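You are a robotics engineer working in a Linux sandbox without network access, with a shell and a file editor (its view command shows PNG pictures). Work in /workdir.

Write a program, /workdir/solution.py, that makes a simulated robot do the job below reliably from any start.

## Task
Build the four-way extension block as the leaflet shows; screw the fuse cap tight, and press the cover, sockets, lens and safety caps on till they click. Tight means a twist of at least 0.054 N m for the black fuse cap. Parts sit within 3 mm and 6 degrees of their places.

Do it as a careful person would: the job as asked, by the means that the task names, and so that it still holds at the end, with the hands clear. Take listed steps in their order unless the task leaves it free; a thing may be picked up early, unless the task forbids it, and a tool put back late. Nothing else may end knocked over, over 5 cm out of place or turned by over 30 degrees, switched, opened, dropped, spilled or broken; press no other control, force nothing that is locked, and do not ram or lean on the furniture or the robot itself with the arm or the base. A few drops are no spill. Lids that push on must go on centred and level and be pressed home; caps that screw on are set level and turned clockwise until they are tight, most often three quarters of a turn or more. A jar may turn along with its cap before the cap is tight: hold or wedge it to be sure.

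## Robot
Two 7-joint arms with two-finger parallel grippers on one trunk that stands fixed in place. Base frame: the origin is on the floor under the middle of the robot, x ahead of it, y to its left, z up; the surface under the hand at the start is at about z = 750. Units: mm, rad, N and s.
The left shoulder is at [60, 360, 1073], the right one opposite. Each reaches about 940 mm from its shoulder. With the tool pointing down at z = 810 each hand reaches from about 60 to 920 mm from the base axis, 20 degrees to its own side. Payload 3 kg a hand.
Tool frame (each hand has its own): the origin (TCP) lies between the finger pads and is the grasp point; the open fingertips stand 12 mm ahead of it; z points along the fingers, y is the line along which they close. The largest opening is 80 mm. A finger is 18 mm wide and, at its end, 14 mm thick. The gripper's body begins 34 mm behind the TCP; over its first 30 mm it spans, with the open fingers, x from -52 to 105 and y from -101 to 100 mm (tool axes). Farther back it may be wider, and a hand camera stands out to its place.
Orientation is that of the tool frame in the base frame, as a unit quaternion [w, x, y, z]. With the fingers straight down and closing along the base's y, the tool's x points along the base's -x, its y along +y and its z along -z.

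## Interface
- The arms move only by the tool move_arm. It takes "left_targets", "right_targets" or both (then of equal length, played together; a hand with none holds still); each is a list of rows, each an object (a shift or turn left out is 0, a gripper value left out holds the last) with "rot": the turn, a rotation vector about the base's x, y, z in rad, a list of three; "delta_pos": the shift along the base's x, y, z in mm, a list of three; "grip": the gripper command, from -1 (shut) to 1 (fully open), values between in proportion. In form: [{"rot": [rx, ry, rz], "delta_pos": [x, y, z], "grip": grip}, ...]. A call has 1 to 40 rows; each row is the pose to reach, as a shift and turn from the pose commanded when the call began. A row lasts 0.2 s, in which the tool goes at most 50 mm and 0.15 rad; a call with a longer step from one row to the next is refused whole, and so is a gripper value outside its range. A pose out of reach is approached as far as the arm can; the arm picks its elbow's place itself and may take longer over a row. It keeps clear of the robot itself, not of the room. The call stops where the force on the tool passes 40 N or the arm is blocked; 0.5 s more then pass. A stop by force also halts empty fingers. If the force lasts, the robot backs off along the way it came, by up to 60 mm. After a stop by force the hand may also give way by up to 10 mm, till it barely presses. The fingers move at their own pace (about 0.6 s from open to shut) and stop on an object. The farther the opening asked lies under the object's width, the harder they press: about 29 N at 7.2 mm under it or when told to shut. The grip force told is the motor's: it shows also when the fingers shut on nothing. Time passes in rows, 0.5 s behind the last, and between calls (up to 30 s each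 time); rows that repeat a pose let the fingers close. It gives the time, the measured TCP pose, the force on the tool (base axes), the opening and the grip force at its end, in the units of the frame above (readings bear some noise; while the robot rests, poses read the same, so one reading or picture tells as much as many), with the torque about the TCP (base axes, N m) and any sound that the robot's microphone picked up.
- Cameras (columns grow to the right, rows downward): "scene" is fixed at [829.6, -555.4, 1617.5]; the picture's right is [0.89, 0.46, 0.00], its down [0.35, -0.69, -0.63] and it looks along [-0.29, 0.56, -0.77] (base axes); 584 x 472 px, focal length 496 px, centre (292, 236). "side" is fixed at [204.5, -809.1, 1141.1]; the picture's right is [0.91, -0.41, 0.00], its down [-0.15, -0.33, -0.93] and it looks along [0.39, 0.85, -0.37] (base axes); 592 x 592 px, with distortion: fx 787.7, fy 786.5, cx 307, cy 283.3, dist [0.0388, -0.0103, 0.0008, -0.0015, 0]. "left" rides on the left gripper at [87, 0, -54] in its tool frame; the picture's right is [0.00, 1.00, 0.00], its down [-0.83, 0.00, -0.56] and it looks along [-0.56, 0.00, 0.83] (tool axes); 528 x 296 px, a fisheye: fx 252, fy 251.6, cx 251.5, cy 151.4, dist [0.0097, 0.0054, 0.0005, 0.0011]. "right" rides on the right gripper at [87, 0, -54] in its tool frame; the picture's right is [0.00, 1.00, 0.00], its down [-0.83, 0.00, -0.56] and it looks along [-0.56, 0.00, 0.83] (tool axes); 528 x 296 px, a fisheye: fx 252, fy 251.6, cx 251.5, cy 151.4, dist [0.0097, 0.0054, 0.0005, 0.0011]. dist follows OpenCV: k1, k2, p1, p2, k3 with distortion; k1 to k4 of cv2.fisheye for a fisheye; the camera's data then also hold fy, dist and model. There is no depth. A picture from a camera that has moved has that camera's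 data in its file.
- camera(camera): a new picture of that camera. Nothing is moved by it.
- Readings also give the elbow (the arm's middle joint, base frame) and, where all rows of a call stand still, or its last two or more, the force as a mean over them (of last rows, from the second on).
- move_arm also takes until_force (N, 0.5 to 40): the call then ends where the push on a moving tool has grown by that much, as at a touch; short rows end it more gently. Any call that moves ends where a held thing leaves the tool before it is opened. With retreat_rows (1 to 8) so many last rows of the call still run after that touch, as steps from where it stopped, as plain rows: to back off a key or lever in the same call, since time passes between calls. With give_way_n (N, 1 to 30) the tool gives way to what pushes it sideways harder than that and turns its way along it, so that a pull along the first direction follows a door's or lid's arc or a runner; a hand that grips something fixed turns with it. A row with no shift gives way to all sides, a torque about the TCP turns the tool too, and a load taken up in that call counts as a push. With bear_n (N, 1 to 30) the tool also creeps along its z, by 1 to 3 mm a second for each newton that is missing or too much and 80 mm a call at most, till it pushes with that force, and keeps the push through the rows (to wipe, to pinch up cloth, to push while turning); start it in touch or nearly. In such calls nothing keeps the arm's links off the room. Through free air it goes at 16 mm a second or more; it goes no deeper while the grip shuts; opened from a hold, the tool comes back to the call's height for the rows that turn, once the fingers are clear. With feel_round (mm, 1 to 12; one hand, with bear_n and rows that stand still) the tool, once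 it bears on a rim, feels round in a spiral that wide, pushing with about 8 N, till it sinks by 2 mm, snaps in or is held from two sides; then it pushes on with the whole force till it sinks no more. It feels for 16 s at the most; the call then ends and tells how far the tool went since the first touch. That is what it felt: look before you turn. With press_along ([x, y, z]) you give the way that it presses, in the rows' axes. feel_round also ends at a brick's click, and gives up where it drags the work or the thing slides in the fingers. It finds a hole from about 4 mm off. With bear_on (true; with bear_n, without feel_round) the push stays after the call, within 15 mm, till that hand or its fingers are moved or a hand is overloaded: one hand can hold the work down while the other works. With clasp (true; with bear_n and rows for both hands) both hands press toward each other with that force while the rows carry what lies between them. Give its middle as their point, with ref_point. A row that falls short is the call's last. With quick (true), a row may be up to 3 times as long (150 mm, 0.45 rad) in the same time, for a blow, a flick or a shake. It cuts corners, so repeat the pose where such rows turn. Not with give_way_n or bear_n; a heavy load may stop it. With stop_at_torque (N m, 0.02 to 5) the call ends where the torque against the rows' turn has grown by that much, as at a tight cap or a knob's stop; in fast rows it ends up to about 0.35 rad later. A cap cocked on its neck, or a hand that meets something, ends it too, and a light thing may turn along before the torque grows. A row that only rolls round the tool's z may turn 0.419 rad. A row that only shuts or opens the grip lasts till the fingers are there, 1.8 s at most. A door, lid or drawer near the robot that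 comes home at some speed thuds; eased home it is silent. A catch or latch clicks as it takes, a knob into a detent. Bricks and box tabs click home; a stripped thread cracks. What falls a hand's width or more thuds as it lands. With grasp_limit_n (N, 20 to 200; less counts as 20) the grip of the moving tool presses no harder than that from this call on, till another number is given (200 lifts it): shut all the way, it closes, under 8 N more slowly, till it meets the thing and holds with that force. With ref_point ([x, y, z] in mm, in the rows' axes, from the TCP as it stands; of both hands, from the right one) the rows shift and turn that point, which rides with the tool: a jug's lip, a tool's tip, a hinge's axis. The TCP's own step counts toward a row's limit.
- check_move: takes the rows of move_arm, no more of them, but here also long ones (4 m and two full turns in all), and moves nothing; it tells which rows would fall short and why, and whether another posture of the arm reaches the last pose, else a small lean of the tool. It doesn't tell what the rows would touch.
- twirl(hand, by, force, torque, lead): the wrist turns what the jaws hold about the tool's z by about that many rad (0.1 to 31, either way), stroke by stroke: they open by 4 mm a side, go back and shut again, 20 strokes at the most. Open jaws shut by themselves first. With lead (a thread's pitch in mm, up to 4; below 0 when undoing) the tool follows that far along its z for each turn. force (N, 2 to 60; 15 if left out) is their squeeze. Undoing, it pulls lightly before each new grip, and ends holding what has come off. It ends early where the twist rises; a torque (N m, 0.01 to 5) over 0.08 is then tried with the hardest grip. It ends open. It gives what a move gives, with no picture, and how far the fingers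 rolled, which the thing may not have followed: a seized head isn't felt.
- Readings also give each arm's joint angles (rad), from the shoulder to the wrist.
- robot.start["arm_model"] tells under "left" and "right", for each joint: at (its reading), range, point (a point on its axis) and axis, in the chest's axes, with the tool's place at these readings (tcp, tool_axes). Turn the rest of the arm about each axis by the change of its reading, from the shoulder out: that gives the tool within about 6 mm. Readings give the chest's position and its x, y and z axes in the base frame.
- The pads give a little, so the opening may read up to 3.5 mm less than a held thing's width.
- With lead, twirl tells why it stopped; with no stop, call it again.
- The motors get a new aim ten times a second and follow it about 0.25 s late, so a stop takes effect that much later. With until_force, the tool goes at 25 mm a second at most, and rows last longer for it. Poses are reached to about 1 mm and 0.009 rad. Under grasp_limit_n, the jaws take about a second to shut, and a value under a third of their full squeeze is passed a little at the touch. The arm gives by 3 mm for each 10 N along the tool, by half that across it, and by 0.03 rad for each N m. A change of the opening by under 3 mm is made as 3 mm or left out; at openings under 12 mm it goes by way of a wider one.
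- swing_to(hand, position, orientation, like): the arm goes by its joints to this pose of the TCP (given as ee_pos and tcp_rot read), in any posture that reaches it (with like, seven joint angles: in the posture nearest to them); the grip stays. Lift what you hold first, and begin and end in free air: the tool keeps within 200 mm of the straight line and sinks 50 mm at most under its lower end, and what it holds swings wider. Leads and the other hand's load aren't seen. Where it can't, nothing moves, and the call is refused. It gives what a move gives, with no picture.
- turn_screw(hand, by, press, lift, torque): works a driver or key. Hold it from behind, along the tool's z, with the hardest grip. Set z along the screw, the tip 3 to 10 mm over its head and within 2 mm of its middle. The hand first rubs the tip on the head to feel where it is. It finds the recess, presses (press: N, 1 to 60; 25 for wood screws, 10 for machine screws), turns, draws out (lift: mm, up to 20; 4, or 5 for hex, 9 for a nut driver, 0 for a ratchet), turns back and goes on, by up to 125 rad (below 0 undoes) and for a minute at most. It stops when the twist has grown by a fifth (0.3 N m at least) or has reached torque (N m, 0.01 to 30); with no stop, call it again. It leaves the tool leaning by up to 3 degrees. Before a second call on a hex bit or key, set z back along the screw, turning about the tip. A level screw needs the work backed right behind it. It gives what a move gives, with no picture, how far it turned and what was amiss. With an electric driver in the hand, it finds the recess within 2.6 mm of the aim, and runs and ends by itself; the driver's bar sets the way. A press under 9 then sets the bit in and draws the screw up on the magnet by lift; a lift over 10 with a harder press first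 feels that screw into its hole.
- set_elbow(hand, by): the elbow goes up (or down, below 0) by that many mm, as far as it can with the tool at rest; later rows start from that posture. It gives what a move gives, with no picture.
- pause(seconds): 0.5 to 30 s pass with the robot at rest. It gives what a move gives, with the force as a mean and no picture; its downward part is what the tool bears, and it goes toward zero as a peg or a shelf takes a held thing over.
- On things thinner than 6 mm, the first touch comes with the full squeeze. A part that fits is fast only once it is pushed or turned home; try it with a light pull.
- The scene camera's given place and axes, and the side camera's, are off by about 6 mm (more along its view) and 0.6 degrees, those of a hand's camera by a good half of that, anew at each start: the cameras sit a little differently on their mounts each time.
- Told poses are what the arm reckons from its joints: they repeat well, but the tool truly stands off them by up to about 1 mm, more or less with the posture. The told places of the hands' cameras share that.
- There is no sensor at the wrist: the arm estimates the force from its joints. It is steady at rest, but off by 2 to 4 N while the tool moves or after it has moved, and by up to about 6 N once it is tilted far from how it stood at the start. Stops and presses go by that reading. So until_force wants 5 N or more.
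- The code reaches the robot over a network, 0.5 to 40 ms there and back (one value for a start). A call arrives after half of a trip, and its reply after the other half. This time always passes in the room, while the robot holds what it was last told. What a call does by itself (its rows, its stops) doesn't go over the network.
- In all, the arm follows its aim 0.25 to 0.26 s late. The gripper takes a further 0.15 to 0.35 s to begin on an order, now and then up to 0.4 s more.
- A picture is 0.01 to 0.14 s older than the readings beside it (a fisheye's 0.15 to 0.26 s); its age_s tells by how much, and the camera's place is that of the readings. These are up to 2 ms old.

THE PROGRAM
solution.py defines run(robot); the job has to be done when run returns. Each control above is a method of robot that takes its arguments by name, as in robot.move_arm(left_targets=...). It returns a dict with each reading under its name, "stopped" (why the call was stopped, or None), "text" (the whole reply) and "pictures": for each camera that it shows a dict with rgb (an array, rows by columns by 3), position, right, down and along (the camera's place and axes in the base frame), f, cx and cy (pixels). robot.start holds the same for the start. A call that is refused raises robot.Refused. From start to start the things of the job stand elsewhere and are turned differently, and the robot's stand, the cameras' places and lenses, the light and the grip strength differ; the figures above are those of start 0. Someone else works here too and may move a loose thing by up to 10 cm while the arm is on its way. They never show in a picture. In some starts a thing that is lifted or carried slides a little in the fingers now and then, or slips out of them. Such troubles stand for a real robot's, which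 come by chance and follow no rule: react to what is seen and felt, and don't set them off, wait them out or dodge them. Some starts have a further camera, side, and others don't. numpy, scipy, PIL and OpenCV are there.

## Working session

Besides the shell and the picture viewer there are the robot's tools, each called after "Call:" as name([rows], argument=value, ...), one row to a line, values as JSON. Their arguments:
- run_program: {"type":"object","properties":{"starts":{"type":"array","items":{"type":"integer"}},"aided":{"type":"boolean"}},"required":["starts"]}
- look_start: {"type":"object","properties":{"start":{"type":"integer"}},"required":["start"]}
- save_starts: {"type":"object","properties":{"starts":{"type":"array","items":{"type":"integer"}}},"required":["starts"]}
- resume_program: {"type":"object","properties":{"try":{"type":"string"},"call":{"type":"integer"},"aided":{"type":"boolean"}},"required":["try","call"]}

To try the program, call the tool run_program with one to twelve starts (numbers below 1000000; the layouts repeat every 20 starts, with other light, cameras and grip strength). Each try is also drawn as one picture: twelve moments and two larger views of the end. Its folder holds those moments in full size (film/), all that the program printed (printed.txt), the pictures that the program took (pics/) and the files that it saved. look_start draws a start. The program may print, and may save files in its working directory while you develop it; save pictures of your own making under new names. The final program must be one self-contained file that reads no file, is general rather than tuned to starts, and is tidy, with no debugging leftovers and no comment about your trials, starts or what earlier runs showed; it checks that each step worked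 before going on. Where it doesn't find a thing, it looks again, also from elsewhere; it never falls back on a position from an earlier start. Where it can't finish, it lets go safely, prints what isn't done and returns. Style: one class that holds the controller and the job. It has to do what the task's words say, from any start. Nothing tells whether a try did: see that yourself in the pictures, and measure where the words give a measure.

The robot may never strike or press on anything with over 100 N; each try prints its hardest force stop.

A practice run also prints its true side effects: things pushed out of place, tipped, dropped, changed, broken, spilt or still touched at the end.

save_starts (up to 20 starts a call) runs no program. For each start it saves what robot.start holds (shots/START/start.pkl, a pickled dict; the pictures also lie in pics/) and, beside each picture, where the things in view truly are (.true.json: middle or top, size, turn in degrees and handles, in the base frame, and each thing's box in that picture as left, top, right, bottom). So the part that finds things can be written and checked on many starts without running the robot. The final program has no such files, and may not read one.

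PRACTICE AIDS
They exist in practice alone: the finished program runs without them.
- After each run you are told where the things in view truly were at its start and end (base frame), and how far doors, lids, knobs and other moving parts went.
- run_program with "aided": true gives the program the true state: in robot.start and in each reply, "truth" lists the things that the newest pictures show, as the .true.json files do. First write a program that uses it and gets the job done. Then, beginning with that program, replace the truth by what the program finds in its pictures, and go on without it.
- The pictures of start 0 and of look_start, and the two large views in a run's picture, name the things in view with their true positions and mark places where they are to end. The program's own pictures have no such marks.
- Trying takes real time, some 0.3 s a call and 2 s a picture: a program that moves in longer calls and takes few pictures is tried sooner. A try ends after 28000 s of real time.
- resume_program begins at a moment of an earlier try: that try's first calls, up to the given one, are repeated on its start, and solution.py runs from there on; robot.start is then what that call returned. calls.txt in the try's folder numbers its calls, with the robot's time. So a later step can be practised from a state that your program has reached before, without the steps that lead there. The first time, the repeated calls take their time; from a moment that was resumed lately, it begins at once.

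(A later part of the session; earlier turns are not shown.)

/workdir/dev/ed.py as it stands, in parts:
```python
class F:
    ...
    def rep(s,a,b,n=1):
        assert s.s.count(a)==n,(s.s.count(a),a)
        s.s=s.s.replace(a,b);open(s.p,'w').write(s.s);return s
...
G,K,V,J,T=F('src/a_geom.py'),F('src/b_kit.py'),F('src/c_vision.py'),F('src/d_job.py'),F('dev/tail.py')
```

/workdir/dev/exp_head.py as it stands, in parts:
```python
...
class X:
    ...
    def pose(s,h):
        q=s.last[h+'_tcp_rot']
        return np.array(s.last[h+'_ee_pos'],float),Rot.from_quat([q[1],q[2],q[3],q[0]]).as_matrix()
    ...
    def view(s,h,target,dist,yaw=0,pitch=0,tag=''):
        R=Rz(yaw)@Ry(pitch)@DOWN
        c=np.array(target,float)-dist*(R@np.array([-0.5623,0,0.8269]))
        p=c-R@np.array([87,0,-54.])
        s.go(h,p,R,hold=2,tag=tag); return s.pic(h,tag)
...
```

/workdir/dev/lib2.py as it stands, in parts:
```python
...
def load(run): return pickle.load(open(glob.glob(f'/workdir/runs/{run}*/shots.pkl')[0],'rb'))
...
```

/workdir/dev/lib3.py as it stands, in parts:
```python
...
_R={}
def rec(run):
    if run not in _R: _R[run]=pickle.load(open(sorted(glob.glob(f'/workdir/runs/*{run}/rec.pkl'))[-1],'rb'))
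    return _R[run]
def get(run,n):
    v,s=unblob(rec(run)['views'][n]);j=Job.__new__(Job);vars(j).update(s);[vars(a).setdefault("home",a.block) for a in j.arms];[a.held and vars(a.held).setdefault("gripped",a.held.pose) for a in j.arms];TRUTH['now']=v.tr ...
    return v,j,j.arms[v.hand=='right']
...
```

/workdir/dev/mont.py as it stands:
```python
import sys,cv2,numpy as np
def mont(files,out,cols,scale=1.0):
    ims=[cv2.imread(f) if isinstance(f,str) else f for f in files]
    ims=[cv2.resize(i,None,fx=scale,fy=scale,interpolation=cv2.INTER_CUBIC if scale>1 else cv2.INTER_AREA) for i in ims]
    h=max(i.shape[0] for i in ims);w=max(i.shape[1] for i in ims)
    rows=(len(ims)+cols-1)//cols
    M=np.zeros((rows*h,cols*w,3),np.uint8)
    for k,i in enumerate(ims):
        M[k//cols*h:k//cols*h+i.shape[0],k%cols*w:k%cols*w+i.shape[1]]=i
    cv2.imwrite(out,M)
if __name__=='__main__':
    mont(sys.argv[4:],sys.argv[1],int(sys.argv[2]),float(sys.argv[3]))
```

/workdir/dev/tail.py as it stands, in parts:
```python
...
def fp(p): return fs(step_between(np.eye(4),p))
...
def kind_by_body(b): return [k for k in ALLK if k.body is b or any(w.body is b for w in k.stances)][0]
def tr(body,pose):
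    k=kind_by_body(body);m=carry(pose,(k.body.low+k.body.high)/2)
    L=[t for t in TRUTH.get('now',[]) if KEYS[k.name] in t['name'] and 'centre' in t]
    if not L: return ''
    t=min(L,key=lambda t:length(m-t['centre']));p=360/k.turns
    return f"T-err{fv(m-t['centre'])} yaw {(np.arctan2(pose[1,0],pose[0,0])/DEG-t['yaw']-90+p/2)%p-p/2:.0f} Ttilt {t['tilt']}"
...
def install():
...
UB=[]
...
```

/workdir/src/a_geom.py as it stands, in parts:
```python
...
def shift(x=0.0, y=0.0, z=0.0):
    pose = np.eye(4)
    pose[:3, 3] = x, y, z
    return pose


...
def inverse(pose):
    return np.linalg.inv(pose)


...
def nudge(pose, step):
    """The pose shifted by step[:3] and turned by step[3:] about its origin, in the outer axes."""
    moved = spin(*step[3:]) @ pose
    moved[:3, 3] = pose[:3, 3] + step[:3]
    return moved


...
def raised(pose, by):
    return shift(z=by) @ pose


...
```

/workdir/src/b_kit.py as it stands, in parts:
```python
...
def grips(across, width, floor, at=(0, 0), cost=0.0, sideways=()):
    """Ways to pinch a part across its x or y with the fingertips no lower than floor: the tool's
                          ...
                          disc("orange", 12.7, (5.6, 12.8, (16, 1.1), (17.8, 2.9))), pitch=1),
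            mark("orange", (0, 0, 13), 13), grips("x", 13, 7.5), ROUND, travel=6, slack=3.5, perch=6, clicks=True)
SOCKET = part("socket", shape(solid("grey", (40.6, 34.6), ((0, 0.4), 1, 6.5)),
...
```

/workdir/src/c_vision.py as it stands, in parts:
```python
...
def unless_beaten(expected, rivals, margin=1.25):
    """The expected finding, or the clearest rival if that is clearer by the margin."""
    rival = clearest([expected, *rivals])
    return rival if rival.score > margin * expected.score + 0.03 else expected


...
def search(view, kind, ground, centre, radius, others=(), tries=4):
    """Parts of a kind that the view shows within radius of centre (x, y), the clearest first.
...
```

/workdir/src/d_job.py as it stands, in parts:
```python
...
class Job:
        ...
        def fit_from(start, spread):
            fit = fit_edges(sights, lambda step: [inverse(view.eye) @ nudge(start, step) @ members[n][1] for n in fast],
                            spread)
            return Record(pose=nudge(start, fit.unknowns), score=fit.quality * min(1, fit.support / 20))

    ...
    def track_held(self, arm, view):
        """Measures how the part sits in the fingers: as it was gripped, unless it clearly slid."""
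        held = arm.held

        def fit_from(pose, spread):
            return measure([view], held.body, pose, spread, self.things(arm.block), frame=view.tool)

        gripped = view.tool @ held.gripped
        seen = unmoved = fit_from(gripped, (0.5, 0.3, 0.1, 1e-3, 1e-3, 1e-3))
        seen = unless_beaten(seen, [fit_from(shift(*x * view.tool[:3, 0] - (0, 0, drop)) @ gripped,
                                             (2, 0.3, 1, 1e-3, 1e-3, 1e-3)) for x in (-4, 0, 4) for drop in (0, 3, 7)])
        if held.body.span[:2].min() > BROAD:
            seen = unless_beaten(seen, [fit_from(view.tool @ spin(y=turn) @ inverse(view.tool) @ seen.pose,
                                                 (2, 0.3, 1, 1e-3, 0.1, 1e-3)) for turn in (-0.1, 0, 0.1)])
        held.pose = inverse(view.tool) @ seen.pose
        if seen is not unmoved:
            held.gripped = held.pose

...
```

```bash
cd /workdir && cat dev/tail.py dev/build.sh dev/ev.py dev/ed.py dev/lib3.py dev/sh.py dev/x2.py dev/tplan.py dev/bench.py; ls runs | tail -50; du -sh runs
```

```text
# ======== dev only
import pickle,time,traceback,os,sys
np.set_printoptions(precision=1,suppress=True,linewidth=220)
LOG=None;VIEWS=[];CALLS=[0];TRUTH={};JOB=[None]
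KEYS={'inlet':'inlet','switch':'switch','brown rail':'brown','green rail':'green c','blue rail':'blue c','cover':'block cover','fuse':'cartridge','fuse cap':'fuse cap','lens':'lens','socket':'socket','safety cap':'safety','base':'block base'}
ALLK=[BASE,INLET,SWITCH,BROWN,GREEN,BLUE,COVER,FUSE,FUSE_CAP,LENS,SOCKET,SAFETY_CAP]
def log(*a):
    if LOG: print(f'[{CALLS[0]}]',*a,file=LOG,flush=True)
def fs(s): return '('+' '.join(f'{v:.1f}' for v in s[:3])+'|'+' '.join(f'{v/DEG:.1f}' for v in s[3:])+')'
def fp(p): return fs(step_between(np.eye(4),p))
def fv(v): return '('+' '.join(f'{x:.1f}' for x in v)+')'
def kind_by_body(b): return [k for k in ALLK if k.body is b or any(w.body is b for w in k.stances)][0]
def tr(body,pose):
    k=kind_by_body(body);m=carry(pose,(k.body.low+k.body.high)/2)
    L=[t for t in TRUTH.get('now',[]) if KEYS[k.name] in t['name'] and 'centre' in t]
    if not L: return ''
    t=min(L,key=lambda t:length(m-t['centre']));p=360/k.turns
    return f"T-err{fv(m-t['centre'])} yaw {(np.arctan2(pose[1,0],pose[0,0])/DEG-t['yaw']-90+p/2)%p-p/2:.0f} Ttilt {t['tilt']}"
class Spy:
    def __init__(s,r): s.r=r;s.start=r.start;s.Refused=r.Refused
    def __getattr__(s,n):
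        f=getattr(s.r,n)
        def g(**kw):
            try: o=f(**kw)
            except s.Refused as e: log('REFUSED',n,str(e)[:200]);raise
            CALLS[0]+=1
            who=[x.name for x in traceback.extract_stack()[:-1] if hasattr(Job,x.name) and x.name not in('move','run','fit')]
            if n=='camera':
                if o.get('truth'): TRUTH['now']=o['truth']
                return o
            if n=='pause' and 'heard' not in o['text']: return o
            h=kw.get('hand') or ('left' if 'left_targets' in kw else 'right')
            extra=[t[:110] for t in o['text'].split('\n') if not t.startswith(('left_','right_','chest','time_s','left joints','right joints','stopped','stops so far'))]
            st=o['stopped'] and ('touch' if 'as much as was asked' in o['stopped'] else o['stopped'][:150])
            log('  ' if who[-1:] not in(['travel'],['rise'],['swing']) or st or extra else '    ~','/'.join(who[-2:]),h[0],f"t{o['time_s']:.0f}",fv(o[h+'_ee_pos']),'F',fv(o[h+'_force']),'op',o[h+'_opening'],*(['E',fv(o[h+'_elbow']),np.round(o[h+'_joint angles'],2).tolist()] if ELBOW else [f"E{o[h+'_elbow'][1]:.0f}"]),st or '',extra or '')
            return o
        return g
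def wrap(name,before=None,after=None):
    if not hasattr(Job,name): return
    f=getattr(Job,name)
    def g(self,*a,**k):
        c=before(self,*a,**k) if before else None
        r=f(self,*a,**k)
        if after: after(self,r,c,*a,**k)
        return r
    setattr(Job,name,g)
SHARED=[x for k in ALLK for x in [k,k.body]+[w.body for w in k.stances]+list(k.stances)]+[FINGER]
class Pk(pickle.Pickler):
    def persistent_id(s,o):
        if isinstance(o,Record):
            for k in ALLK:
                if o is k: return ('k',k.name)
                if o is k.body: return ('b',k.name)
                for i,w in enumerate(k.stances):
                    if o is w.body: return ('sb',k.name,i)
                    if o is w: return ('s',k.name,i)
            if o is FINGER: return ('f',)
            if hasattr(o,'lens'): return ('v',{k:v for k,v in vars(o).items() if k not in('image','valid')})
class Up(pickle.Unpickler):
    def persistent_load(s,p):
        if p[0]=='f': return FINGER
        if p[0]=='v':
            v=view_of(p[1]['lens']);vars(v).update(p[1]);return v
        k=[k for k in ALLK if k.name==p[1]][0]
        return k if p[0]=='k' else k.body if p[0]=='b' else k.stances[p[2]] if p[0]=='s' else k.stances[p[2]].body
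def dump(o,f):
    with open(f,'wb') as h: Pk(h).dump(o)
def undump(f): return Up(open(f,'rb')).load()
import io
def blob(o):
    b=io.BytesIO();Pk(b).dump(o);return b.getvalue()
def unblob(b): return Up(io.BytesIO(b)).load()
REC={'views':{},'states':{}}
def state(j,views=True): return {k:v for k,v in vars(j).items() if k!='robot' and (views or k!='survey_views')}
def a_look(j,v,c,arm):
    v.n=CALLS[0];v.hand=arm.name;v.truth=TRUTH.get('now');v.who='/'.join(x.name for x in traceback.extract_stack() if hasattr(Job,x.name) and x.name not in('run','look','look_from'))
    REC['views'][v.n]=blob((v,state(j,False)))
LAST=[]
_measure=measure
def measure(*a,**k):
    r=_measure(*a,**k);LAST.append(r);del LAST[300:-60];return r
_fit=fit_edges;LF=[None]
def fit_edges(*a,**k):
    LF[0]=_fit(*a,**k);return LF[0]
def b_fit(j,kind,goal,*a):
    log('=====',kind.name,len(j.fitted),f'cpu {time.process_time():.0f}');REC['states'][CALLS[0]]=blob(state(j,False))
def install():
    wrap('look',None,a_look)
    wrap('fit',b_fit)
    wrap('calibrate',None,lambda j,r,c,arm,b:log('calib',arm.name,r,f'q{LF[0].quality:.2f}',fs(step_between(MOUNT,arm.mount)),fp(arm.block),tr(BASE.body,arm.block)))
    wrap('spot',lambda j,*a,**k:len(j.loose),lambda j,r,c,kind,*a,**k:[log('spot',kind.name,f'{i.score:.2f}',fp(i.pose)) for i in j.loose[c:]] or log('spot',kind.name,'NONE'))
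    wrap('track_block',lambda *a:UB.clear(),lambda j,r,c,arm,*a:log(' block',*UB,fp(arm.block),tr(BASE.body,arm.block)))
    wrap('track_held',lambda j,arm,*a:(UB.clear(),arm.held.gripped)[1],lambda j,r,c,arm,v,*a:log(' held',*UB,fp(arm.held.pose@inverse(c)),tr(arm.held.body,v.tool@arm.held.pose)))
    wrap('settle',lambda *a:UB.clear(),lambda j,r,c,*a:log(' settle',*UB,fp(r.pose)))
    wrap('confirm',lambda *a:LAST.clear(),lambda j,r,c,v,it:log(' confirm',r,f'{max(i.score for i in LAST[:5]):.2f} {max(i.score for i in LAST):.2f}',fp(it.pose)))
    wrap('pinch',lambda j,w:log(' pinch',w.arm.name,'final' if w.final else 'RELAY',f'cost {w.cost:.1f} w{w.grip.width} s{LAST[-1].score:.2f}',fs(posture_of(w.arm,w.source@w.grip.frame)),'->',fs(posture_of(w.arm,j.block@w.target@w.grip.frame)),tr(w.item.body,w.source)),lambda j,r,c,w:r or log(' PINCH FAILED'))
    wrap('take',None,lambda j,r,c,*a:r or log(' TAKE FAILED',f'{LAST[-1].score:.2f}' if LAST else ''))
    wrap('insert',lambda j,arm,k,seat,*a:log(' seat',fv(seat[:3,3])),lambda j,r,c,*a:r or log(' INSERT FAILED'))
    wrap('inspect',None,lambda j,r,c,arm,k,g,*a:log(' inspect',UB[-1],*(['NONE'] if r is None else [fs(step_between(arm.block@g,r.pose)),f'misfit {misfit(k.body,r.pose,arm.block@g):.1f}']),tr(k.body,j.block@g)))
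    wrap('screw_tight',lambda *a:log(' capyaw',[t['yaw'] for t in TRUTH.get('now',[]) if 'fuse cap' in t['name']]))
    wrap('mount',None,lambda j,r,c,*a:r or log(' MOUNT FAILED'))
UB=[]
_ub=unless_beaten
def unless_beaten(e,rv,*a):
    r=_ub(e,rv,*a);UB.append(f"{e.score:.2f}{'>' if r is e else '<<'}{clearest(rv).score if rv else 0:.2f}");return r
def run(robot):
    global LOG
    LOG=open('log.txt','w');install();j=Job(Spy(robot))
    try:
        if RESUME:
            R=pickle.load(open(RESUME[0],'rb'));vars(j).update(unblob(R['states'][RESUME[1]]));[vars(a).setdefault('home',a.block) for a in j.arms];j.note(robot.start);CALLS[0]=RESUME[1]
            j.find_block=lambda:None;ts=j.take_stock
            def once(*a): del j.take_stock,j.find_block
            j.take_stock=once
        if STOP: del LEAFLET[STOP:]
        if EXPERIMENT: EXPERIMENT(j)
        else: j.run()
    except Exception: log(traceback.format_exc());print(traceback.format_exc()[-600:])
    log('END',f'cpu {time.process_time():.0f}');pickle.dump(REC,open('rec.pkl','wb'))
RESUME=None;STOP=None;EXPERIMENT=None;ELBOW=False
#!/bin/bash
# usage: build.sh [extra python lines]
cd /workdir; cat src/[a-d]_*.py dev/tail.py > solution.py; for l in "$@"; do echo "$l" >> solution.py; done; python3 -c "import solution"
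import sys,glob,re
for d in sorted(glob.glob(f'/workdir/runs/{sys.argv[1]}*/log.txt')):
    L=open(d).read().split('\n');o=[];step='';cnt={};emax=0
    def flush():
        if cnt: o.append(step+':'+','.join(f'{k}{"x"+str(len(v)) if len(v)>1 else ""}@{v[0]}' for k,v in cnt.items()))
    for l in L:
        m=re.match(r'\[(\d+)\]',l)
        if not m: continue
        if '=====' in l: flush();cnt={};step=l.split('===== ')[1].split(' cpu')[0].replace(' ','');continue
        e=re.search(r' l t\d+ .* E(-?\d+)',l)
        if e: emax=max(emax,int(e.group(1)))
        for k,p in (('TAKE','TAKE FAILED'),('PINCH','PINCH FAILED'),('INS','INSERT FAILED'),('MOUNT','MOUNT FAILED'),('relay','RELAY'),('rub','insert/rub'),('prod','prod/lower'),('LOST','left the'),('LOST2','slipped'),('thud','thud'),('LEANT','leant'),('BLOCKED','blocked'),('REACH','out of reach'),('REF','REFUSED'),('TB','Traceback'),('stock','spot cover'),('FORCE','40 N')):
            if p in l and not (k=='stock' and not step): cnt.setdefault(k,[]).append(m.group(1))
        if ' held ' in l and '<<' in l: cnt.setdefault('slid',[]).append(m.group(1)+re.search(r'\([^)]*\)',l).group(0))
        if ' settle ' in l and '<<' in l: cnt.setdefault('lean',[]).append(m.group(1))
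        if ' inspect ' in l and '<<' in l: cnt.setdefault('insp',[]).append(m.group(1))
        t=re.search(r'T-err\(([^)]*)\)',l)
        if t and (' pinch ' in l or ' held ' in l or ' block ' in l) and max(abs(float(x)) for x in t.group(1).split())>2.2: cnt.setdefault('ERR'+l.split()[1],[]).append(m.group(1)+'('+t.group(1)+')')
        if 'capyaw' in l: cnt['yaw']=[l.split('capyaw ')[1]]
    flush();print(d.split('/')[-2][9:],f'E{emax}',' | '.join(o))
class F:
    def __init__(s,p): s.p=p if p.startswith('/') else '/workdir/'+p;s.s=open(s.p).read()
    def rep(s,a,b,n=1):
        assert s.s.count(a)==n,(s.s.count(a),a)
        s.s=s.s.replace(a,b);open(s.p,'w').write(s.s);return s
    def between(s,a,b,new):
        i=s.s.index(a);j=s.s.index(b,i);s.s=s.s[:i]+new+s.s[j:];open(s.p,'w').write(s.s);return s
G,K,V,J,T=F('src/a_geom.py'),F('src/b_kit.py'),F('src/c_vision.py'),F('src/d_job.py'),F('dev/tail.py')
import sys,pickle,glob,time,re,json
exec(''.join(open(f).read() for f in sorted(glob.glob('/workdir/src/[a-d]_*.py'))+['/workdir/dev/tail.py']))
from mont import mont
exec('def draw'+open('/workdir/dev/lib2.py').read().split('def draw')[1])
_R={}
def rec(run):
    if run not in _R: _R[run]=pickle.load(open(sorted(glob.glob(f'/workdir/runs/*{run}/rec.pkl'))[-1],'rb'))
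    return _R[run]
def get(run,n):
    v,s=unblob(rec(run)['views'][n]);j=Job.__new__(Job);vars(j).update(s);[vars(a).setdefault("home",a.block) for a in j.arms];[a.held and vars(a.held).setdefault("gripped",a.held.pose) for a in j.arms];TRUTH['now']=v.truth or [];CALLS[0]=n
    return v,j,j.arms[v.hand=='right']
LOG=sys.stdout
def label(im,t): cv2.putText(im,str(t),(3,14),0,.5,(0,255,255));return im
def crop_at(v,im,point,scale,size):
    c=project(v.lens,carry(inverse(v.eye),point));h,w=v.valid.shape
    return cv2.getRectSubPix(im,(int(size[0]*scale),int(size[1]*scale)),(float(round((w-1-c[0])*scale)),float(round((h-1-c[1])*scale))))
def show(run,n,scale=2.5,size=(208,150),over=True):
    v,j,arm=get(run,n);it=j.things(arm.block);c=carry(v.tool,(0,0,45))
    if arm.held:
        j.track_held(arm,v)
    if arm.held: it=[(arm.held.body,v.tool@arm.held.pose)]+it;c=carry(v.tool,(0,0,22))
    im=draw(v,it if over else [],scale,gain=float(v.gain[1])*1.2)
    return label(crop_at(v,im,c,scale,size) if size else im,f'{n} {v.who[-25:]}')
def truths(v,k): return [t for t in (v.truth or []) if KEYS[k.name] in t['name'] and 'yaw' in t]
def tpose(t): return shift(*t['centre'][:2],t['foot_top_z'][0]+.3)@spin(z=(t['yaw']+90)*DEG)
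def tile(v,body,pose,over=True,px=260,mm=60,g=1.8,txt=''):
    c=carry(pose,(body.low+body.high)/2);sz=mm*252/length(c-v.eye[:3,3]);sc=min(px/sz,6)
    im=crop_at(v,draw(v,[(body,pose)] if over else [],sc,gain=float(v.gain[1])*g),c,sc,(sz,sz))
    return label(cv2.resize(im,(px,px)),txt or v.n)
from lib3 import *
a=sys.argv[1:];o={}
if a[0]=='-n': o['over']=False;a=a[1:]
if a[0]=='-f': o.update(scale=1,size=None);a=a[1:]
ims=[]
for x in a:
    if not x.isdigit(): run=x
    else: ims.append(show(run,int(x),**o))
mont(ims,'/workdir/tmp/m.png',min(3,len(ims)))
ELBOW=True
def EXPERIMENT(j):
    arm=j.arms[0]
    blk=shift(680,-50,762)
    j.block=blk
    def sw(tool=None,j3=-.25,like=None):
        tool=arm.pose if tool is None else tool
        q=np.array(j.robot.pause(seconds=.5)['left_joint angles'])
        az=-arm.side*np.arctan2(*(tool[:2,3]-arm.shoulder[:2])[::-1])
        like=like or [az-.7*j3,q[1],j3,q[3],-.8*j3,q[5],wrist_of(arm,tool)[1]]
        t=time.time()
        try:
            o=j.robot.swing_to(hand=arm.name,position=tool[:3,3].tolist(),orientation=np.roll(Rotation.from_matrix(tool[:3,:3]).as_quat(),1).tolist(),like=[float(x) for x in like])
            j.note(o);arm.aim=tool;log(np.round(like,2).tolist(),fs(step_between(tool,arm.pose)),round(time.time()-t,1))
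        except j.robot.Refused as e: log('REF',e)
    for y, z, yaw in ((60, 210, 0), (105, 130, 0), (105, 80, 60), (105, 80, -90), (105, 110, -165)):
        tool = shift(*carry(blk, (0, 0, z)) + (0, arm.side * y, 0)) @ spin(z=arm.side * yaw * DEG) @ DOWN
        j.travel(arm,tool)
        sw()
    sw(shift(360,370,1023)@DOWN,like=[0,-.77,0,2.88,0,1.03,0])
    j.travel(arm,shift(730,80,912)@DOWN);sw()
    j.travel(arm,shift(730,300,912)@DOWN);sw()
    j.travel(arm,shift(820,370,850)@DOWN);sw()
    j.move(arm,[arm.aim])
    j.travel(arm,shift(440,300,912)@DOWN);sw()
    j.travel(arm,shift(440,80,912)@DOWN);sw()
    j.travel(arm,shift(680,80,880)@spin(x=.4)@DOWN);sw()
    j.travel(arm,shift(680,80,880)@spin(x=-.4)@DOWN);sw()
    j.park(arm);sw()
    j.travel(arm,shift(730,80,912)@DOWN);sw()
    j.park(arm)
    j.travel(arm,shift(730,80,912)@DOWN)
from lib3 import *
HOME={FUSE_CAP.name:[(120,-220,0)],INLET.name:[(115,340,0)],BLUE.name:[(45,305,6)],BROWN.name:[(-55,305,6)],GREEN.name:[(-5,305,6)],FUSE.name:[(115,220,0)],SOCKET.name:[(-45,-230,0),(-45,-305,0),(37,-230,0),(37,-305,0)],LENS.name:[(120,-275,6)],SWITCH.name:[(115,275,0)],COVER.name:[(110,0,0)],SAFETY_CAP.name:[(-45,-380,3),(37,-380,3)]}
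def layout(s):
    th={}
    for f in glob.glob(f'../shots/{s}/pics/*.true.json'):
        for t in json.load(open(f))['things']: th[(t['name'],tuple(t.get('centre',[0])))]=t
    j=Job(Record(start=pickle.load(open(f'../shots/{s}/start.pkl','rb'))))
    c=[t for t in th.values() if 'block cover' in t['name']][0]['centre'];j.block=shift(c[0]-110,c[1],762)
    for k in ALLK[1:]:
        L=[t for t in th.values() if KEYS[k.name] in t['name'] and 'yaw' in t]
        P=[shift(*t['centre'][:2],t['foot_top_z'][0]+t['tilt']*.5)@spin(y=-t['tilt']*DEG)@spin(z=(t['yaw']+90)*DEG) for t in L]
        for h in HOME[k.name]:
            if len(P)<len(HOME[k.name]) and all(length(p[:2,3]-carry(j.block,h)[:2])>9 for p in P): P.append(j.block@shift(*h))
        j.loose+=[Record(kind=k,body=k.body,pose=p) for p in P]
    cv=j.covered;hold=[(115,220),(120,-275),(-45,-380),(37,-380)]+[(x,y) for x in (45,-5,-55) for y in (220,390)]
    j.covered=cv[(np.abs(cv[:,:2])<(42,178)).all(1)|np.any([length(cv[:,:2]-h)<15 for h in hold],0)]
    return j
if __name__=='__main__':
  for s in map(int,sys.argv[1:]) if sys.argv[1:] else range(20):
    j=layout(s);out=[];t0=time.time()
    for kind,goal in LEAFLET:
        for _ in range(3):
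            w=min([j.plan(i,goal) for i in j.stock(kind)],key=lambda w:w.cost+w.item.pose[2,3]/10)
            if w.arm is None: out.append(kind.name+' NOPLAN');break
            tl=np.arccos(-w.grip.frame[2,2])/DEG
            if w.cost>1.25: out.append(f"{kind.name} {w.arm.name[0]} c{w.cost:.1f} w{w.grip.width} t{tl:.0f}"+('' if w.final else ' RELAY'+fv(w.target[:2,3])))
            if w.final: break
            w.item.pose=j.block@w.target
        j.forget(w.item);j.fitted.append((kind,goal))
    print(s,fv(j.block[:2,3]),f'{time.time()-t0:.0f}s','; '.join(out),flush=True)
from samp import *
from lib3 import _R
def cache():
    D={}
    for r in RUNS:
        R=rec(r);sv=[];fs_=[]
        for n in sorted(R['views']):
            v,j,arm=get(r,n)
            if 'survey' in v.who and len(sv)<8: sv.append(R['views'][n])
            elif v.who.endswith('take') and arm.opening>75: fs_.append(R['views'][n])
        D[r]=(sv,fs_);_R.clear()
    pickle.dump(D,open('/workdir/tmp/bench.pkl','wb'))
def un(b):
    v,s=unblob(b);j=Job.__new__(Job);vars(j).update(s);return v,j
def err(it,k,T):
    m=carry(it.pose,(k.body.low+k.body.high)/2)
    if not T: return 999,0
    t=min(T,key=lambda t:length(m-t['centre']));p=360/k.turns
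    return length(m-t['centre']),(0 if k.turns>4 else abs((np.arctan2(it.pose[1,0],it.pose[0,0])/DEG-t['yaw']-90+p/2)%p-p/2))
if __name__=='__main__':
    if sys.argv[1]=='cache': cache();sys.exit()
    D=pickle.load(open('/workdir/tmp/bench.pkl','rb'))
    kinds=[k for k in ALLK[1:] if k.name.replace(' ','_') in sys.argv[2:] or len(sys.argv)==2]
    if sys.argv[1]=='survey':
        for r,(sv,_) in D.items():
            vs=[un(b)[0] for b in sv];j=un(sv[-1])[1];j.survey=lambda:vs;t0=time.process_time()
            if len(kinds)>8: j.take_stock()
            else:
                j.loose=[]
                for k in kinds: j.spot(k,vs)
            o=[]
            for it in j.loose:
                e,y=err(it,it.kind,sum((truths(v,it.kind) for v in vs),[]))
                o.append(f"{it.kind.name[:2]}{it.score*100:.0f}"+(f"!({e:.0f},{y:.0f})" if e>4 or y>8 else ''))
            print(r[-2:],' '.join(o),[k.name for k in kinds if j.missing(k)] or '',f'{time.process_time()-t0:.0f}s',flush=True)
    if sys.argv[1]=='first':
        for k in kinds:
            o=[];t0=time.process_time()
            for r,(_,fs_) in D.items():
                for b in fs_:
                    v,j=un(b)
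                    if LEAFLET[len(j.fitted)][0] is not k: continue
                    T=[t for t in truths(v,k) if length(np.array(t['centre'])[:2]-v.tool[:2,3])<60]
                    if not T: continue
                    t=min(T,key=lambda t:length(np.array(t['centre'])-v.tool[:3,3]));c=np.array(t['centre'])
                    if abs(c[0]-j.block[0,3])<30 and abs(c[1]-j.block[1,3])<170: continue
                    oth=[x for x in j.things() if length(x[1][:2,3]-c[:2])>20]
                    f=search(v,k,j.ground,c[:2]+3,20+k.body.span.max()/4,oth)
                    if not f: o.append(f'{r[-2:]}:{v.n}NONE');continue
                    e,y=err(f[0],k,[t]);o.append(f"{f[0].score*100:.0f}"+(f"!({r[-2:]}:{v.n} {e:.0f},{y:.0f},t{t['tilt']})" if e>3 or y>6 else ''))
            print(k.name,' '.join(o),f'{time.process_time()-t0:.0f}s',flush=True)
002_start0
003_start0
004_start0
005_start2
006_start20
006_start23
006_start24
006_start25
006_start28
006_start31
007_start2
008_start2
009_start2
010_start40
010_start41
010_start43
010_start44
010_start45
010_start47
010_start48
010_start49
010_start50
010_start51
010_start54
010_start56
011_start47
012_start47
013_start61
013_start62
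013_start64
013_start65
013_start66
013_start67
013_start68
013_start70
013_start71
013_start73
013_start75
013_start76
2.3G	runs
```

```bash
cd /workdir && python3 dev/ev.py 013; df -h /workdir | tail -1
```

```text
61 E400 bluerail4:rub@220 | fusecap7:yaw@[-60.0] | lens8:slid@333(-3.9 -0.0 3.1|-0.0 -0.0 0.0),ERRheldx2@333(2.5 4.4 -1.6),rubx20@341,ERRblock@365(1.6 0.4 -2.5),MOUNT@365,TAKEx3@380
62 E376 brownrail2:LOST@154,MOUNT@156 | cover5:TAKEx9@243 | fusecap7:yaw@[-60.0] | lens8:LOST@434,thud@434,MOUNT@436,TAKEx3@446
64 E408 fusecap7:yaw@[-60.0] | socket9:rub@376 | socket10:rubx3@405 | socket12:lean@449,PINCH@456,TAKEx2@456
65 E392 inlet0:rub@113 | cover5:TAKEx10@240
66 E362 cover5:TAKE@233,rubx14@260 | fusecap7:TAKE@322,yaw@[-76.0] | lens8:rubx20@381 | socket9:lean@411 | socket10:rub@454
67 E371 inlet0:rub@111 | cover5:rub@251 | fusecap7:yaw@[-60.0] | socket10:rubx3@405
68 E427 inlet0:slid@115(0.2 -0.2 1.7|-0.0 0.0 0.0) | greenrail3:rubx4@206 | bluerail4:rub@238 | fusecap7:relay@307,slid@345(-1.3 -0.1 1.0|0.0 0.0 0.0),yaw@[135.0] | lens8:relay@369,slidx2@381(-0.7 -0.1 3.1|0.0 -0.0 0.0),TAKEx2@397,ERRpinch@404(-1.6 3.6 2.4),ERRheldx2@414(-0.4 2.4 0.8),rubx20@422,prod@449,MOUNT@451,lean@457
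70 E371 fusecap7:yaw@[-75.0] | lens8:rubx20@346,prod@373 | socket9:rubx2@397 | socket10:rubx3@427 | socket11:rubx2@458 | socket12:lean@473
71 E407 bluerail4:rub@221 | fusecap7:yaw@[-60.0] | lens8:slid@338(-3.9 0.1 2.9|-0.0 0.0 -0.0),ERRheld@338(2.3 3.0 -2.3),rubx7@341 | socket9:rub@377 | socket11:lean@417,relay@417 | socket12:lean@467,relay@467,rub@503
73 E381 inlet0:rubx7@112 | fusecap7:yaw@[-75.0] | lens8:slid@339(-3.5 -0.1 3.3|0.0 -0.0 0.0),ERRheldx2@339(1.0 2.5 -1.6),rubx2@346 | socket9:LOST@366,MOUNT@368,rub@393 | socket12:LOSTx2@466,MOUNT@469
75 E359 inlet0:rubx3@109 | fusecap7:yaw@[-60.0] | lens8:rubx20@349,prod@376 | socket9:rubx2@401 | socket10:rubx2@431
76 E385 switch1:TAKE@118 | fusecap7:relay@292,yaw@[-75.0] | lens8:slid@365(-4.2 -0.0 3.1|0.0 -0.0 -0.0),ERRheld@365(1.8 3.8 -1.6),rubx7@368 | socket9:rubx3@403 | socket11:rubx2@472 | socket12:lean@486
/dev/vda        252G  3.9G   78G   5% /
```

```bash
cd /workdir && ls runs/013_start73 runs/013_start73/film | head -40; grep -n -A60 "===== lens" runs/013_start70/log.txt | grep -v "~" | head -60 | cut -c1-220
```

```text
runs/013_start73:
calls.txt
film
film.png
log.txt
pics
printed.txt
rec.pkl
solution.py

runs/013_start73/film:
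00_0s.png
01_34s.png
02_74s.png
03_97s.png
04_150s.png
05_187s.png
06_262s.png
07_325s.png
08_403s.png
09_553s.png
10_761s.png
11_856s.png
307:[318] ===== lens 8 cpu 97
312-[324]  confirm True 0.16 0.53 (700.9 -325.3 768.5|0.0 -0.0 0.0)
314-[327]  settle 0.55>0.57 (700.8 -325.5 768.6|-0.0 0.0 90.0)
315-[327]  pinch right final cost 0.6 w13 s0.61 (700.7 -326.0 788.1|-0.0 0.0 -0.0) -> (580.4 41.8 807.0|-0.0 -0.0 59.9) T-err(0.7 -1.0 0.5) yaw -0 Ttilt 0
318-[330]    pinch/lower r t555 (700.5 -326.4 787.9) F (1.2 -3.2 2.9) op 21.9 E-296  
319-[331]    pinch/set_opening r t556 (700.5 -326.5 787.9) F (1.2 -3.1 3.0) op 11.6 E-296  
325-[338]  held 0.55>0.55 (0.0 0.1 -0.0|-0.0 -0.0 -0.0) T-err(0.8 -0.4 0.8) yaw -0 Ttilt 0
326-[338]  block 0.75>0.76 (580.5 -50.9 762.4|0.0 0.0 -0.3) T-err(0.5 -0.9 0.8) yaw -0 Ttilt 0
329-[342]  held 0.52>0.56 (0.1 -0.1 0.0|0.0 0.0 -0.0) T-err(0.6 0.1 1.3) yaw -1 Ttilt 0
330-[342]  block 0.73>0.74 (580.8 -51.0 762.5|-0.0 -0.0 -0.3) T-err(0.8 -1.0 0.8) yaw -0 Ttilt 0
331-[342]  seat (581.1 40.9 806.8)
332-[343]    mount/insert r t567 (581.6 41.3 816.0) F (1.3 -1.3 1.7) op 11.6 E-173  
333-[344]    insert/lower r t570 (581.6 41.3 807.5) F (0.2 -1.4 -0.1) op 11.6 E-171 touch 
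334-[345]    press/lower r t574 (581.3 41.6 806.0) F (0.3 -0.2 5.2) op 11.7 E-172 touch 
335-[346]    insert/rub r t575 (581.3 41.0 806.0) F (1.8 -0.4 8.6) op 11.7 E-172  
336-[347]    insert/rub r t576 (581.8 41.2 806.0) F (-1.9 -0.5 8.1) op 11.7 E-172  
337-[348]    insert/rub r t577 (581.8 41.0 806.0) F (0.4 2.9 7.3) op 11.7 E-172  
338-[349]    insert/rub r t578 (580.8 40.9 806.0) F (3.0 1.8 7.3) op 11.7 E-172  
339-[350]    insert/rub r t579 (580.5 41.1 805.9) F (0.6 -1.7 6.4) op 11.7 E-172  
340-[351]    insert/rub r t580 (581.4 42.2 806.0) F (-1.2 -1.8 9.4) op 11.7 E-172  
341-[352]    insert/rub r t581 (582.0 42.4 805.9) F (-2.7 0.2 8.1) op 11.7 E-172  
342-[353]    insert/rub r t583 (582.0 41.9 805.9) F (-0.9 3.4 8.4) op 11.7 E-172  
343-[354]    insert/rub r t584 (581.7 40.7 806.0) F (2.5 4.6 6.9) op 11.7 E-173  
344-[355]    insert/rub r t585 (580.8 40.9 805.9) F (4.1 6.4 5.4) op 11.7 E-173  
345-[356]    insert/rub r t586 (580.3 41.0 805.9) F (4.8 2.1 6.5) op 11.7 E-173  
346-[357]    insert/rub r t587 (580.3 41.2 805.9) F (1.6 -2.5 8.7) op 11.7 E-172  
347-[358]    insert/rub r t588 (581.0 42.0 805.8) F (0.4 -2.0 8.2) op 11.7 E-172  
348-[359]    insert/rub r t589 (581.8 42.6 805.9) F (-2.8 -0.9 8.5) op 11.7 E-172  
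349-[360]    insert/rub r t590 (582.0 42.5 805.9) F (-4.3 0.0 8.8) op 11.7 E-172  
350-[361]    insert/rub r t592 (582.1 42.2 805.9) F (-4.2 3.7 8.0) op 11.7 E-173  
351-[362]    insert/rub r t593 (582.1 40.8 805.9) F (0.7 6.4 6.7) op 11.7 E-173  
352-[363]    insert/rub r t594 (581.7 40.7 805.9) F (3.6 8.1 5.6) op 11.7 E-174  
353-[364]    insert/rub r t595 (580.3 40.5 805.9) F (5.7 7.6 5.5) op 11.7 E-174  
354-[365]    insert/rub r t596 (579.9 40.6 805.9) F (7.0 4.5 5.9) op 11.7 E-173  
355-[366]    mount/release r t597 (580.1 40.6 806.0) F (3.5 3.9 3.4) op 11.7 E-173  
356-[367]    release/set_opening r t598 (579.9 40.0 805.8) F (0.2 1.4 4.0) op 19.5 E-173  
358-[370]  block 0.77>0.78 (580.9 -51.0 762.3|-0.0 -0.0 -0.1) T-err(0.9 0.0 0.6) yaw -0 Ttilt 0
359-[370]  inspect 0.46>0.49 (1.1 1.8 0.1|-0.0 0.0 -0.0) misfit 2.1 T-err(-0.6 -0.2 -0.6) yaw 3 Ttilt 0
362-[373]    prod/lower r t606 (581.1 40.9 818.5) F (0.6 -0.8 4.0) op 0.0 E-173 touch 
363-[374]    press/lower r t610 (581.7 41.2 817.3) F (0.9 -1.2 8.0) op 0.0 E-173 touch ['heard: snap']
365-[375] ===== socket 9 cpu 100
367-[378]  confirm True 0.70 0.71 (535.8 -280.2 762.5|-0.0 0.0 179.9)
```

```bash
cd /workdir && for r in runs/01[03]_*; do echo -n "${r:5} "; awk '/===== lens/,/===== socket/' $r/log.txt | grep -E "pinch/set_op| seat |insert/lower|press/lower|heard| pinch " | sed -E 's/.* pinch .*T-err\(([^)]*)\).*/E(\1)/; s/\[[0-9]+\] +//; s/ [lr] t[0-9]+ \([-0-9.]+ [-0-9.]+ ([0-9.]+)\) F \([^)]*\) op ([0-9.]+) E-?[0-9]+/ \1/; s/seat \([-0-9.]+ [-0-9.]+ /seat(/; s/touch//; s/pinch.set_opening/P/; s/insert.lower/I/; s/press.lower/R/' | tr -d '\n' | cut -c1-200; echo; done
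```

```text
010_start40 E(-0.1 -0.3 0.1)P r t818 (700.0 -225.1 788.4) F (-2.5 0.4 2.8) op 11.5  seat(806.6)I r t829 (580.7 142.0 808.3) F (-1.0 0.2 1.9) op 11.5  R r t833 (580.4 142.2 807.3) F (-2.0 0.6 3.1) op 11.5  ['heard

010_start41 
010_start43 E(-1.0 -0.6 -0.2)P r t605 (848.7 -276.0 787.9) F (1.1 3.1 0.1) op 11.4  ['hardest press of base, trunk or arm so far: 46 N']seat(808.8)I r t617 (729.0 88.2 813.2) F (0.8 2.7 -0.4) op 11.4  ['hardest p

010_start44 
010_start45 
010_start47 
010_start48 E(0.3 -0.1 0.3)P r t733 (850.0 -125.1 789.1) F (0.5 0.6 0.0) op 11.1  E(-0.2 -0.4 0.2)P l t768 (655.0 -9.5 782.2) F (-0.4 0.5 1.1) op 11.9  seat(807.1)I l t779 (730.8 242.3 808.2) F (0.5 -1.1 3.7) op 

010_start49 E(0.9 -0.0 0.6)P r t781 (701.0 -175.2 787.9) F (1.5 -0.2 1.7) op 11.6  seat(807.9)I r t792 (581.3 195.4 810.3) F (-0.7 -0.6 2.2) op 11.6  R r t797 (581.2 195.4 808.1) F (-0.2 -2.1 3.5) op 12.0  ['hear

010_start50 
010_start51 
010_start54 E(-1.3 -0.9 0.3)P l t617 (798.7 -126.2 791.1) F (0.7 -1.6 0.6) op 11.5  seat(813.0)I l t635 (680.2 241.3 810.8) F (-0.1 -0.2 4.7) op 11.5  R l t639 (680.6 241.6 807.7) F (-1.3 0.2 3.1) op 11.7  releas

010_start56 
013_start61 E(0.5 0.3 0.4)P 789.2  seat(811.0)I 814.1  R 810.5  

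013_start62 E(-0.9 0.0 0.4)P 788.0  bring/travel 844.6 stopped in row 3 (right hand): the held thing left the tool; the commanded pose is now the measured one ['heard: thud']

013_start64 E(0.7 0.3 0.6)P 787.9  seat(806.9)I 808.0  R 806.0  ['heard: snap']

013_start65 
013_start66 E(0.0 -0.6 0.3)P 787.4  seat(805.9)I 807.3  R 805.3  release/set_opening 805.3  ['heard: snap']

013_start67 E(0.4 -0.6 0.4)P 788.8  seat(807.5)I 809.1  R 807.8  ['heard: snap']

013_start68 E(0.5 -1.1 0.5)P 790.1  E(-1.6 3.6 2.4)P 781.6  seat(809.7)I 810.9  R 807.5  R 818.0  

013_start70 E(0.7 -1.0 0.5)P 787.9  seat(806.8)I 807.5  R 806.0  R 817.3  ['heard: snap']

013_start71 E(-0.2 -0.0 0.2)P 788.3  seat(809.6)I 813.3  I 808.6  R 807.2  ['heard: snap']

013_start73 E(-0.7 0.1 0.6)P 788.9  seat(809.8)I 814.2  I 809.6  R 807.1  ['heard: snap']

013_start75 E(0.0 0.1 0.3)P 787.5  seat(805.9)I 806.5  R 805.3  R 816.5  ['heard: snap']

013_start76 E(-0.3 0.2 0.4)P 789.5  seat(809.9)I 814.4  I 809.5  ['heard: snap']
```

```bash
cd /workdir && grep -B8 -A8 "TAKE FAILED" runs/013_start66/log.txt runs/013_start76/log.txt -h | grep -v "~" | cut -c1-200; python3 - <<'E'
import pickle
s=pickle.load(open('shots/0/start.pkl','rb'))
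for k,v in s['arm_model']['right'].items(): print(k,v)
E
```

```text
[226]  block 0.75>0.75 (631.1 0.9 762.2|-0.0 0.0 0.0) T-err(1.1 0.9 0.6) yaw 0 Ttilt 0
[226]  inspect 0.68>0.70 (0.1 -0.3 0.2|0.0 -0.0 -0.2) misfit 0.5 T-err(-0.9 -0.0 -0.0) yaw 0 Ttilt 0
[226] ===== cover 5 cpu 81
[229]  confirm True 0.76 0.76 (739.9 0.4 762.3|0.0 0.0 -0.0)
[233]  settle 0.86>0.87 (740.2 -0.1 761.7|-0.0 0.0 -0.1)
[233]  TAKE FAILED 0.92
[241]  confirm True 0.75 0.75 (740.2 -0.3 761.7|-0.0 0.0 0.2)
--
[319]  confirm False 0.00 0.00 (749.0 -220.7 762.3|-0.0 0.0 -0.0)
[322] spot fuse cap 0.66 (828.0 -251.7 762.3|-0.0 -0.0 0.0)
[322]  TAKE FAILED 0.06
[325]  confirm True 0.64 0.64 (828.1 -252.8 762.3|-0.0 -0.0 -0.0)
[328]  settle 0.57>0.62 (828.2 -252.5 762.2|-0.0 -0.0 -165.0)
[328]  pinch right final cost 0.8 w21 s0.53 (828.0 -252.2 779.2|-0.0 0.0 15.0) -> (630.0 64.0 812.6|-0.0 -0.0 30.1) T-err(0.0 -0.2 0.7) yaw 2 Ttilt 0
[331]    pinch/lower r t468 (827.7 -252.0 779.0) F (-0.2 -0.3 0.8) op 30.4 E-289  
--
[112]  block 0.73>0.74 (630.0 149.9 762.6|-0.0 0.0 -0.1) T-err(0.0 -0.1 1.0) yaw -0 Ttilt 0
[112]  inspect 0.76>0.78 (-0.4 -0.3 -0.1|0.0 -0.0 0.5) misfit 0.6 T-err(-0.1 0.1 1.3) yaw 0 Ttilt 0
[112] ===== switch 1 cpu 63
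[115]  confirm False 0.00 0.00 (744.9 425.1 762.6|-0.0 -0.0 177.6)
[118] spot switch 0.56 (814.4 365.9 762.6|0.0 -0.0 -34.3)
[118]  TAKE FAILED 0.56
[124]  confirm True 0.52 0.53 (814.8 365.9 762.6|0.0 -0.0 147.9)
[128]  settle 0.56>0.56 (814.8 365.8 762.6|0.0 -0.0 -33.0)
at [0.43982, 0.04084, 0.07819, 2.19266, -0.00384, 0.90809, 0.52063]
range [[-2.86234, 2.86234], [-1.72788, 1.72788], [-2.86234, 2.86234], [0.10472, 3.03687], [-2.86234, 2.86234], [-0.57596, 3.12414], [-3.64774, 2.07694]]
point [[60.0, -360.0, 0.0], [60.0, -360.0, 0.0], [71.7, -354.5, 315.7], [143.3, -313.7, 312.4], [450.1, -138.2, 141.2], [450.1, -138.2, 141.2], [526.5, -94.4, 34.2]]
axis [[0.0, 0.0, 1.0], [-0.4258, 0.9048, 0.0], [0.0369, 0.0174, 0.9992], [-0.4951, 0.8688, 0.0032], [0.684, 0.3921, -0.6151], [-0.4972, 0.8676, 0.0002], [0.0, 0.0002, -1.0]]
slides [False, False, False, False, False, False, False]
tcp [526.5, -94.4, -65.8]
tool_axes [[-1.0, 0.0003, 0.0], [0.0003, 1.0, 0.0002], [0.0, 0.0002, -1.0]]
```

```bash
cd /workdir && cp -r src tmp/src_v2 && cd dev && cat > /tmp/e.py <<'E'
from ed import *
K.rep('grips("x", 13, 7.5)','grips("x", 13, 9)')
J.rep('''        seen = unless_beaten(seen, [fit_from(shift(*x * view.tool[:3, 0] - (0, 0, drop)) @ gripped,
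                                             (2, 0.3, 1, 1e-3, 1e-3, 1e-3)) for x in (-4, 0, 4) for drop in (0, 3, 7)])
''','''        sunk = [fit_from(raised(gripped, -drop), (0.4, 0.3, 1.5, 1e-3, 1e-3, 1e-3)) for drop in (0, 3, 7)]
        seen = unless_beaten(seen, sunk)
        seen = unless_beaten(seen, [fit_from(shift(*x * view.tool[:3, 0]) @ seen.pose, (2, 0.3, 0.2, 1e-3, 1e-3, 1e-3))
                                    for x in (-4, 0, 4)])
''')
E
python3 /tmp/e.py 2>&1 || (cp /tmp/e.py e_.py; python3 e_.py); cat > th.py <<'E'
from lib3 import *
from lib3 import _R
install()
import lib3
for r in sys.argv[1:]:
    o=[]
    for n in sorted(rec(r)['views']):
        v,j,arm=get(r,n)
        if not arm.held or 'line_up' not in v.who: continue
        lib3.LOG=None
        g=arm.held.gripped=nudge(np.eye(4),np.zeros(6))@arm.held.gripped
        j.track_held(arm,v);k=kind_by_body(arm.held.body)
        e=tr(arm.held.body,v.tool@arm.held.pose);e0=tr(arm.held.body,v.tool@g)
        big=e and max(abs(float(x)) for x in re.search(r'\((.*?)\)',e).group(1).split())>1.8
        if any('<<' in u for u in UB) or big: print(r,n,k.name,*UB,fp(arm.held.pose@inverse(g)),e,'was',e0.split(' yaw')[0],flush=True)
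    _R.clear()
E
export OMP_NUM_THREADS=1; (python3 th.py start61 start62 start68 start71 start73 start76 > /tmp/a.txt &  python3 th.py 009_start2 start64 start66 start67 start70 start75 start43 start54 >/tmp/b.txt; wait); cat /tmp/a.txt /tmp/b.txt | cut -c1-200
```

```text
Traceback (most recent call last):
  File "/tmp/e.py", line 1, in <module>
    from ed import *
ModuleNotFoundError: No module named 'ed'
start61 136 switch 0.58>0.68 0.58>0.64 (0.2 0.0 0.0|0.0 -0.0 -0.0) T-err(-0.2 2.0 0.6) yaw 0 Ttilt 0 was T-err(-0.3 1.8 0.6)
start61 337 lens 0.56>0.56 0.56>0.56 (-0.0 -0.0 0.0|-0.0 -0.0 0.0) T-err(2.6 4.2 -2.1) yaw -0 Ttilt 0 was T-err(2.6 4.2 -2.1)
start68 115 inlet 0.18<<0.43 0.43>0.43 (0.3 -0.2 1.5|-0.0 0.0 0.0) T-err(0.2 -0.6 1.0) yaw 0 Ttilt 0 was T-err(0.1 -0.5 2.6)
start68 381 lens 0.01<<0.73 0.73>0.74 (-0.7 -0.1 3.1|0.0 0.0 0.0) T-err(1.4 -0.1 -0.4) yaw 4 Ttilt 4 was T-err(1.5 -0.0 2.8)
start68 414 lens 0.13>0.14 0.13>0.13 (0.6 0.6 0.0|-0.0 0.0 -0.0) T-err(-0.4 2.4 0.8) yaw 6 Ttilt 78 was T-err(-0.5 1.6 0.8)
start73 105 inlet 0.54>0.61 0.54>0.59 (1.4 -0.1 0.1|0.0 0.0 -0.0) T-err(-0.3 1.9 2.0) yaw 0 Ttilt 0 was T-err(-0.3 0.5 2.2)
start73 109 inlet 0.56>0.63 0.56>0.60 (1.3 0.0 0.2|-0.0 0.0 0.0) T-err(0.4 2.0 2.1) yaw 0 Ttilt 0 was T-err(0.4 0.6 2.3)
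start73 343 lens 0.45>0.45 0.45>0.45 (0.0 -0.0 -0.0|0.0 -0.0 -0.0) T-err(1.6 2.3 -1.7) yaw 0 Ttilt 0 was T-err(1.6 2.3 -1.7)
start67 132 switch 0.57>0.67 0.57>0.63 (0.0 -0.1 0.1|0.0 -0.0 -0.0) T-err(-0.2 1.9 0.3) yaw 0 Ttilt 0 was T-err(-0.1 1.9 0.4)
start43 108 switch 0.37>0.37 0.37<<0.66 (-2.4 0.1 0.1|-0.0 0.0 0.0) T-err(0.2 -0.9 -0.5) yaw 0 Ttilt 0 was T-err(0.1 1.5 -0.4)
start43 111 switch 0.39<<0.54 0.54>0.62 (1.3 0.4 -1.0|0.0 0.0 -0.0) T-err(-0.3 -2.6 -1.2) yaw 0 Ttilt 0 was T-err(-0.7 -3.9 -2.2)
start43 327 lens 0.46>0.46 0.46>0.45 (-0.4 0.1 -0.0|-0.0 -0.0 -0.0) T-err(1.5 2.6 -1.7) yaw 0 Ttilt 0 was T-err(1.5 2.2 -1.8)
start43 477 safety cap 0.43>0.46 0.43>0.44 (-1.4 -0.0 -0.1|0.0 0.0 -0.0) T-err(2.6 -0.3 -3.3) yaw 0 Ttilt 0 was T-err(1.2 -0.2 -3.4)
start43 480 safety cap 0.48>0.53 0.48>0.49 (-1.1 0.0 -0.1|-0.0 0.0 0.0) T-err(2.1 -0.9 -3.0) yaw 0 Ttilt 0 was T-err(1.0 -0.9 -3.1)
start54 117 switch 0.42<<0.60 0.60>0.68 (1.5 0.2 -1.2|-0.0 0.0 -0.0) T-err(-0.2 -3.1 -1.1) yaw -0 Ttilt 0 was T-err(-0.4 -4.7 -2.3)
start54 317 lens 0.33<<0.48 0.48>0.48 (-1.9 -0.0 2.1|0.0 0.0 0.0) T-err(-0.5 0.2 -2.6) yaw -1 Ttilt 0 was T-err(-0.6 0.2 0.2)
start54 320 lens 0.44>0.42 0.44>0.44 (-0.4 0.1 -0.0|-0.0 -0.0 -0.0) T-err(-0.0 -0.0 -4.1) yaw -1 Ttilt 0 was T-err(-0.0 -0.4 -3.8)
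start54 466 safety cap 0.15>0.16 0.15<<0.26 (-4.9 -0.1 -0.0|0.0 0.0 0.0) T-err(3.7 -0.7 -0.7) yaw 0 Ttilt 0 was T-err(-1.3 -0.6 -0.7)
start54 469 safety cap 0.45>0.46 0.45>0.45 (-0.3 -0.0 -0.0|0.0 0.0 0.0) T-err(3.1 -0.5 -2.7) yaw 0 Ttilt 0 was T-err(2.9 -0.4 -2.7)
```

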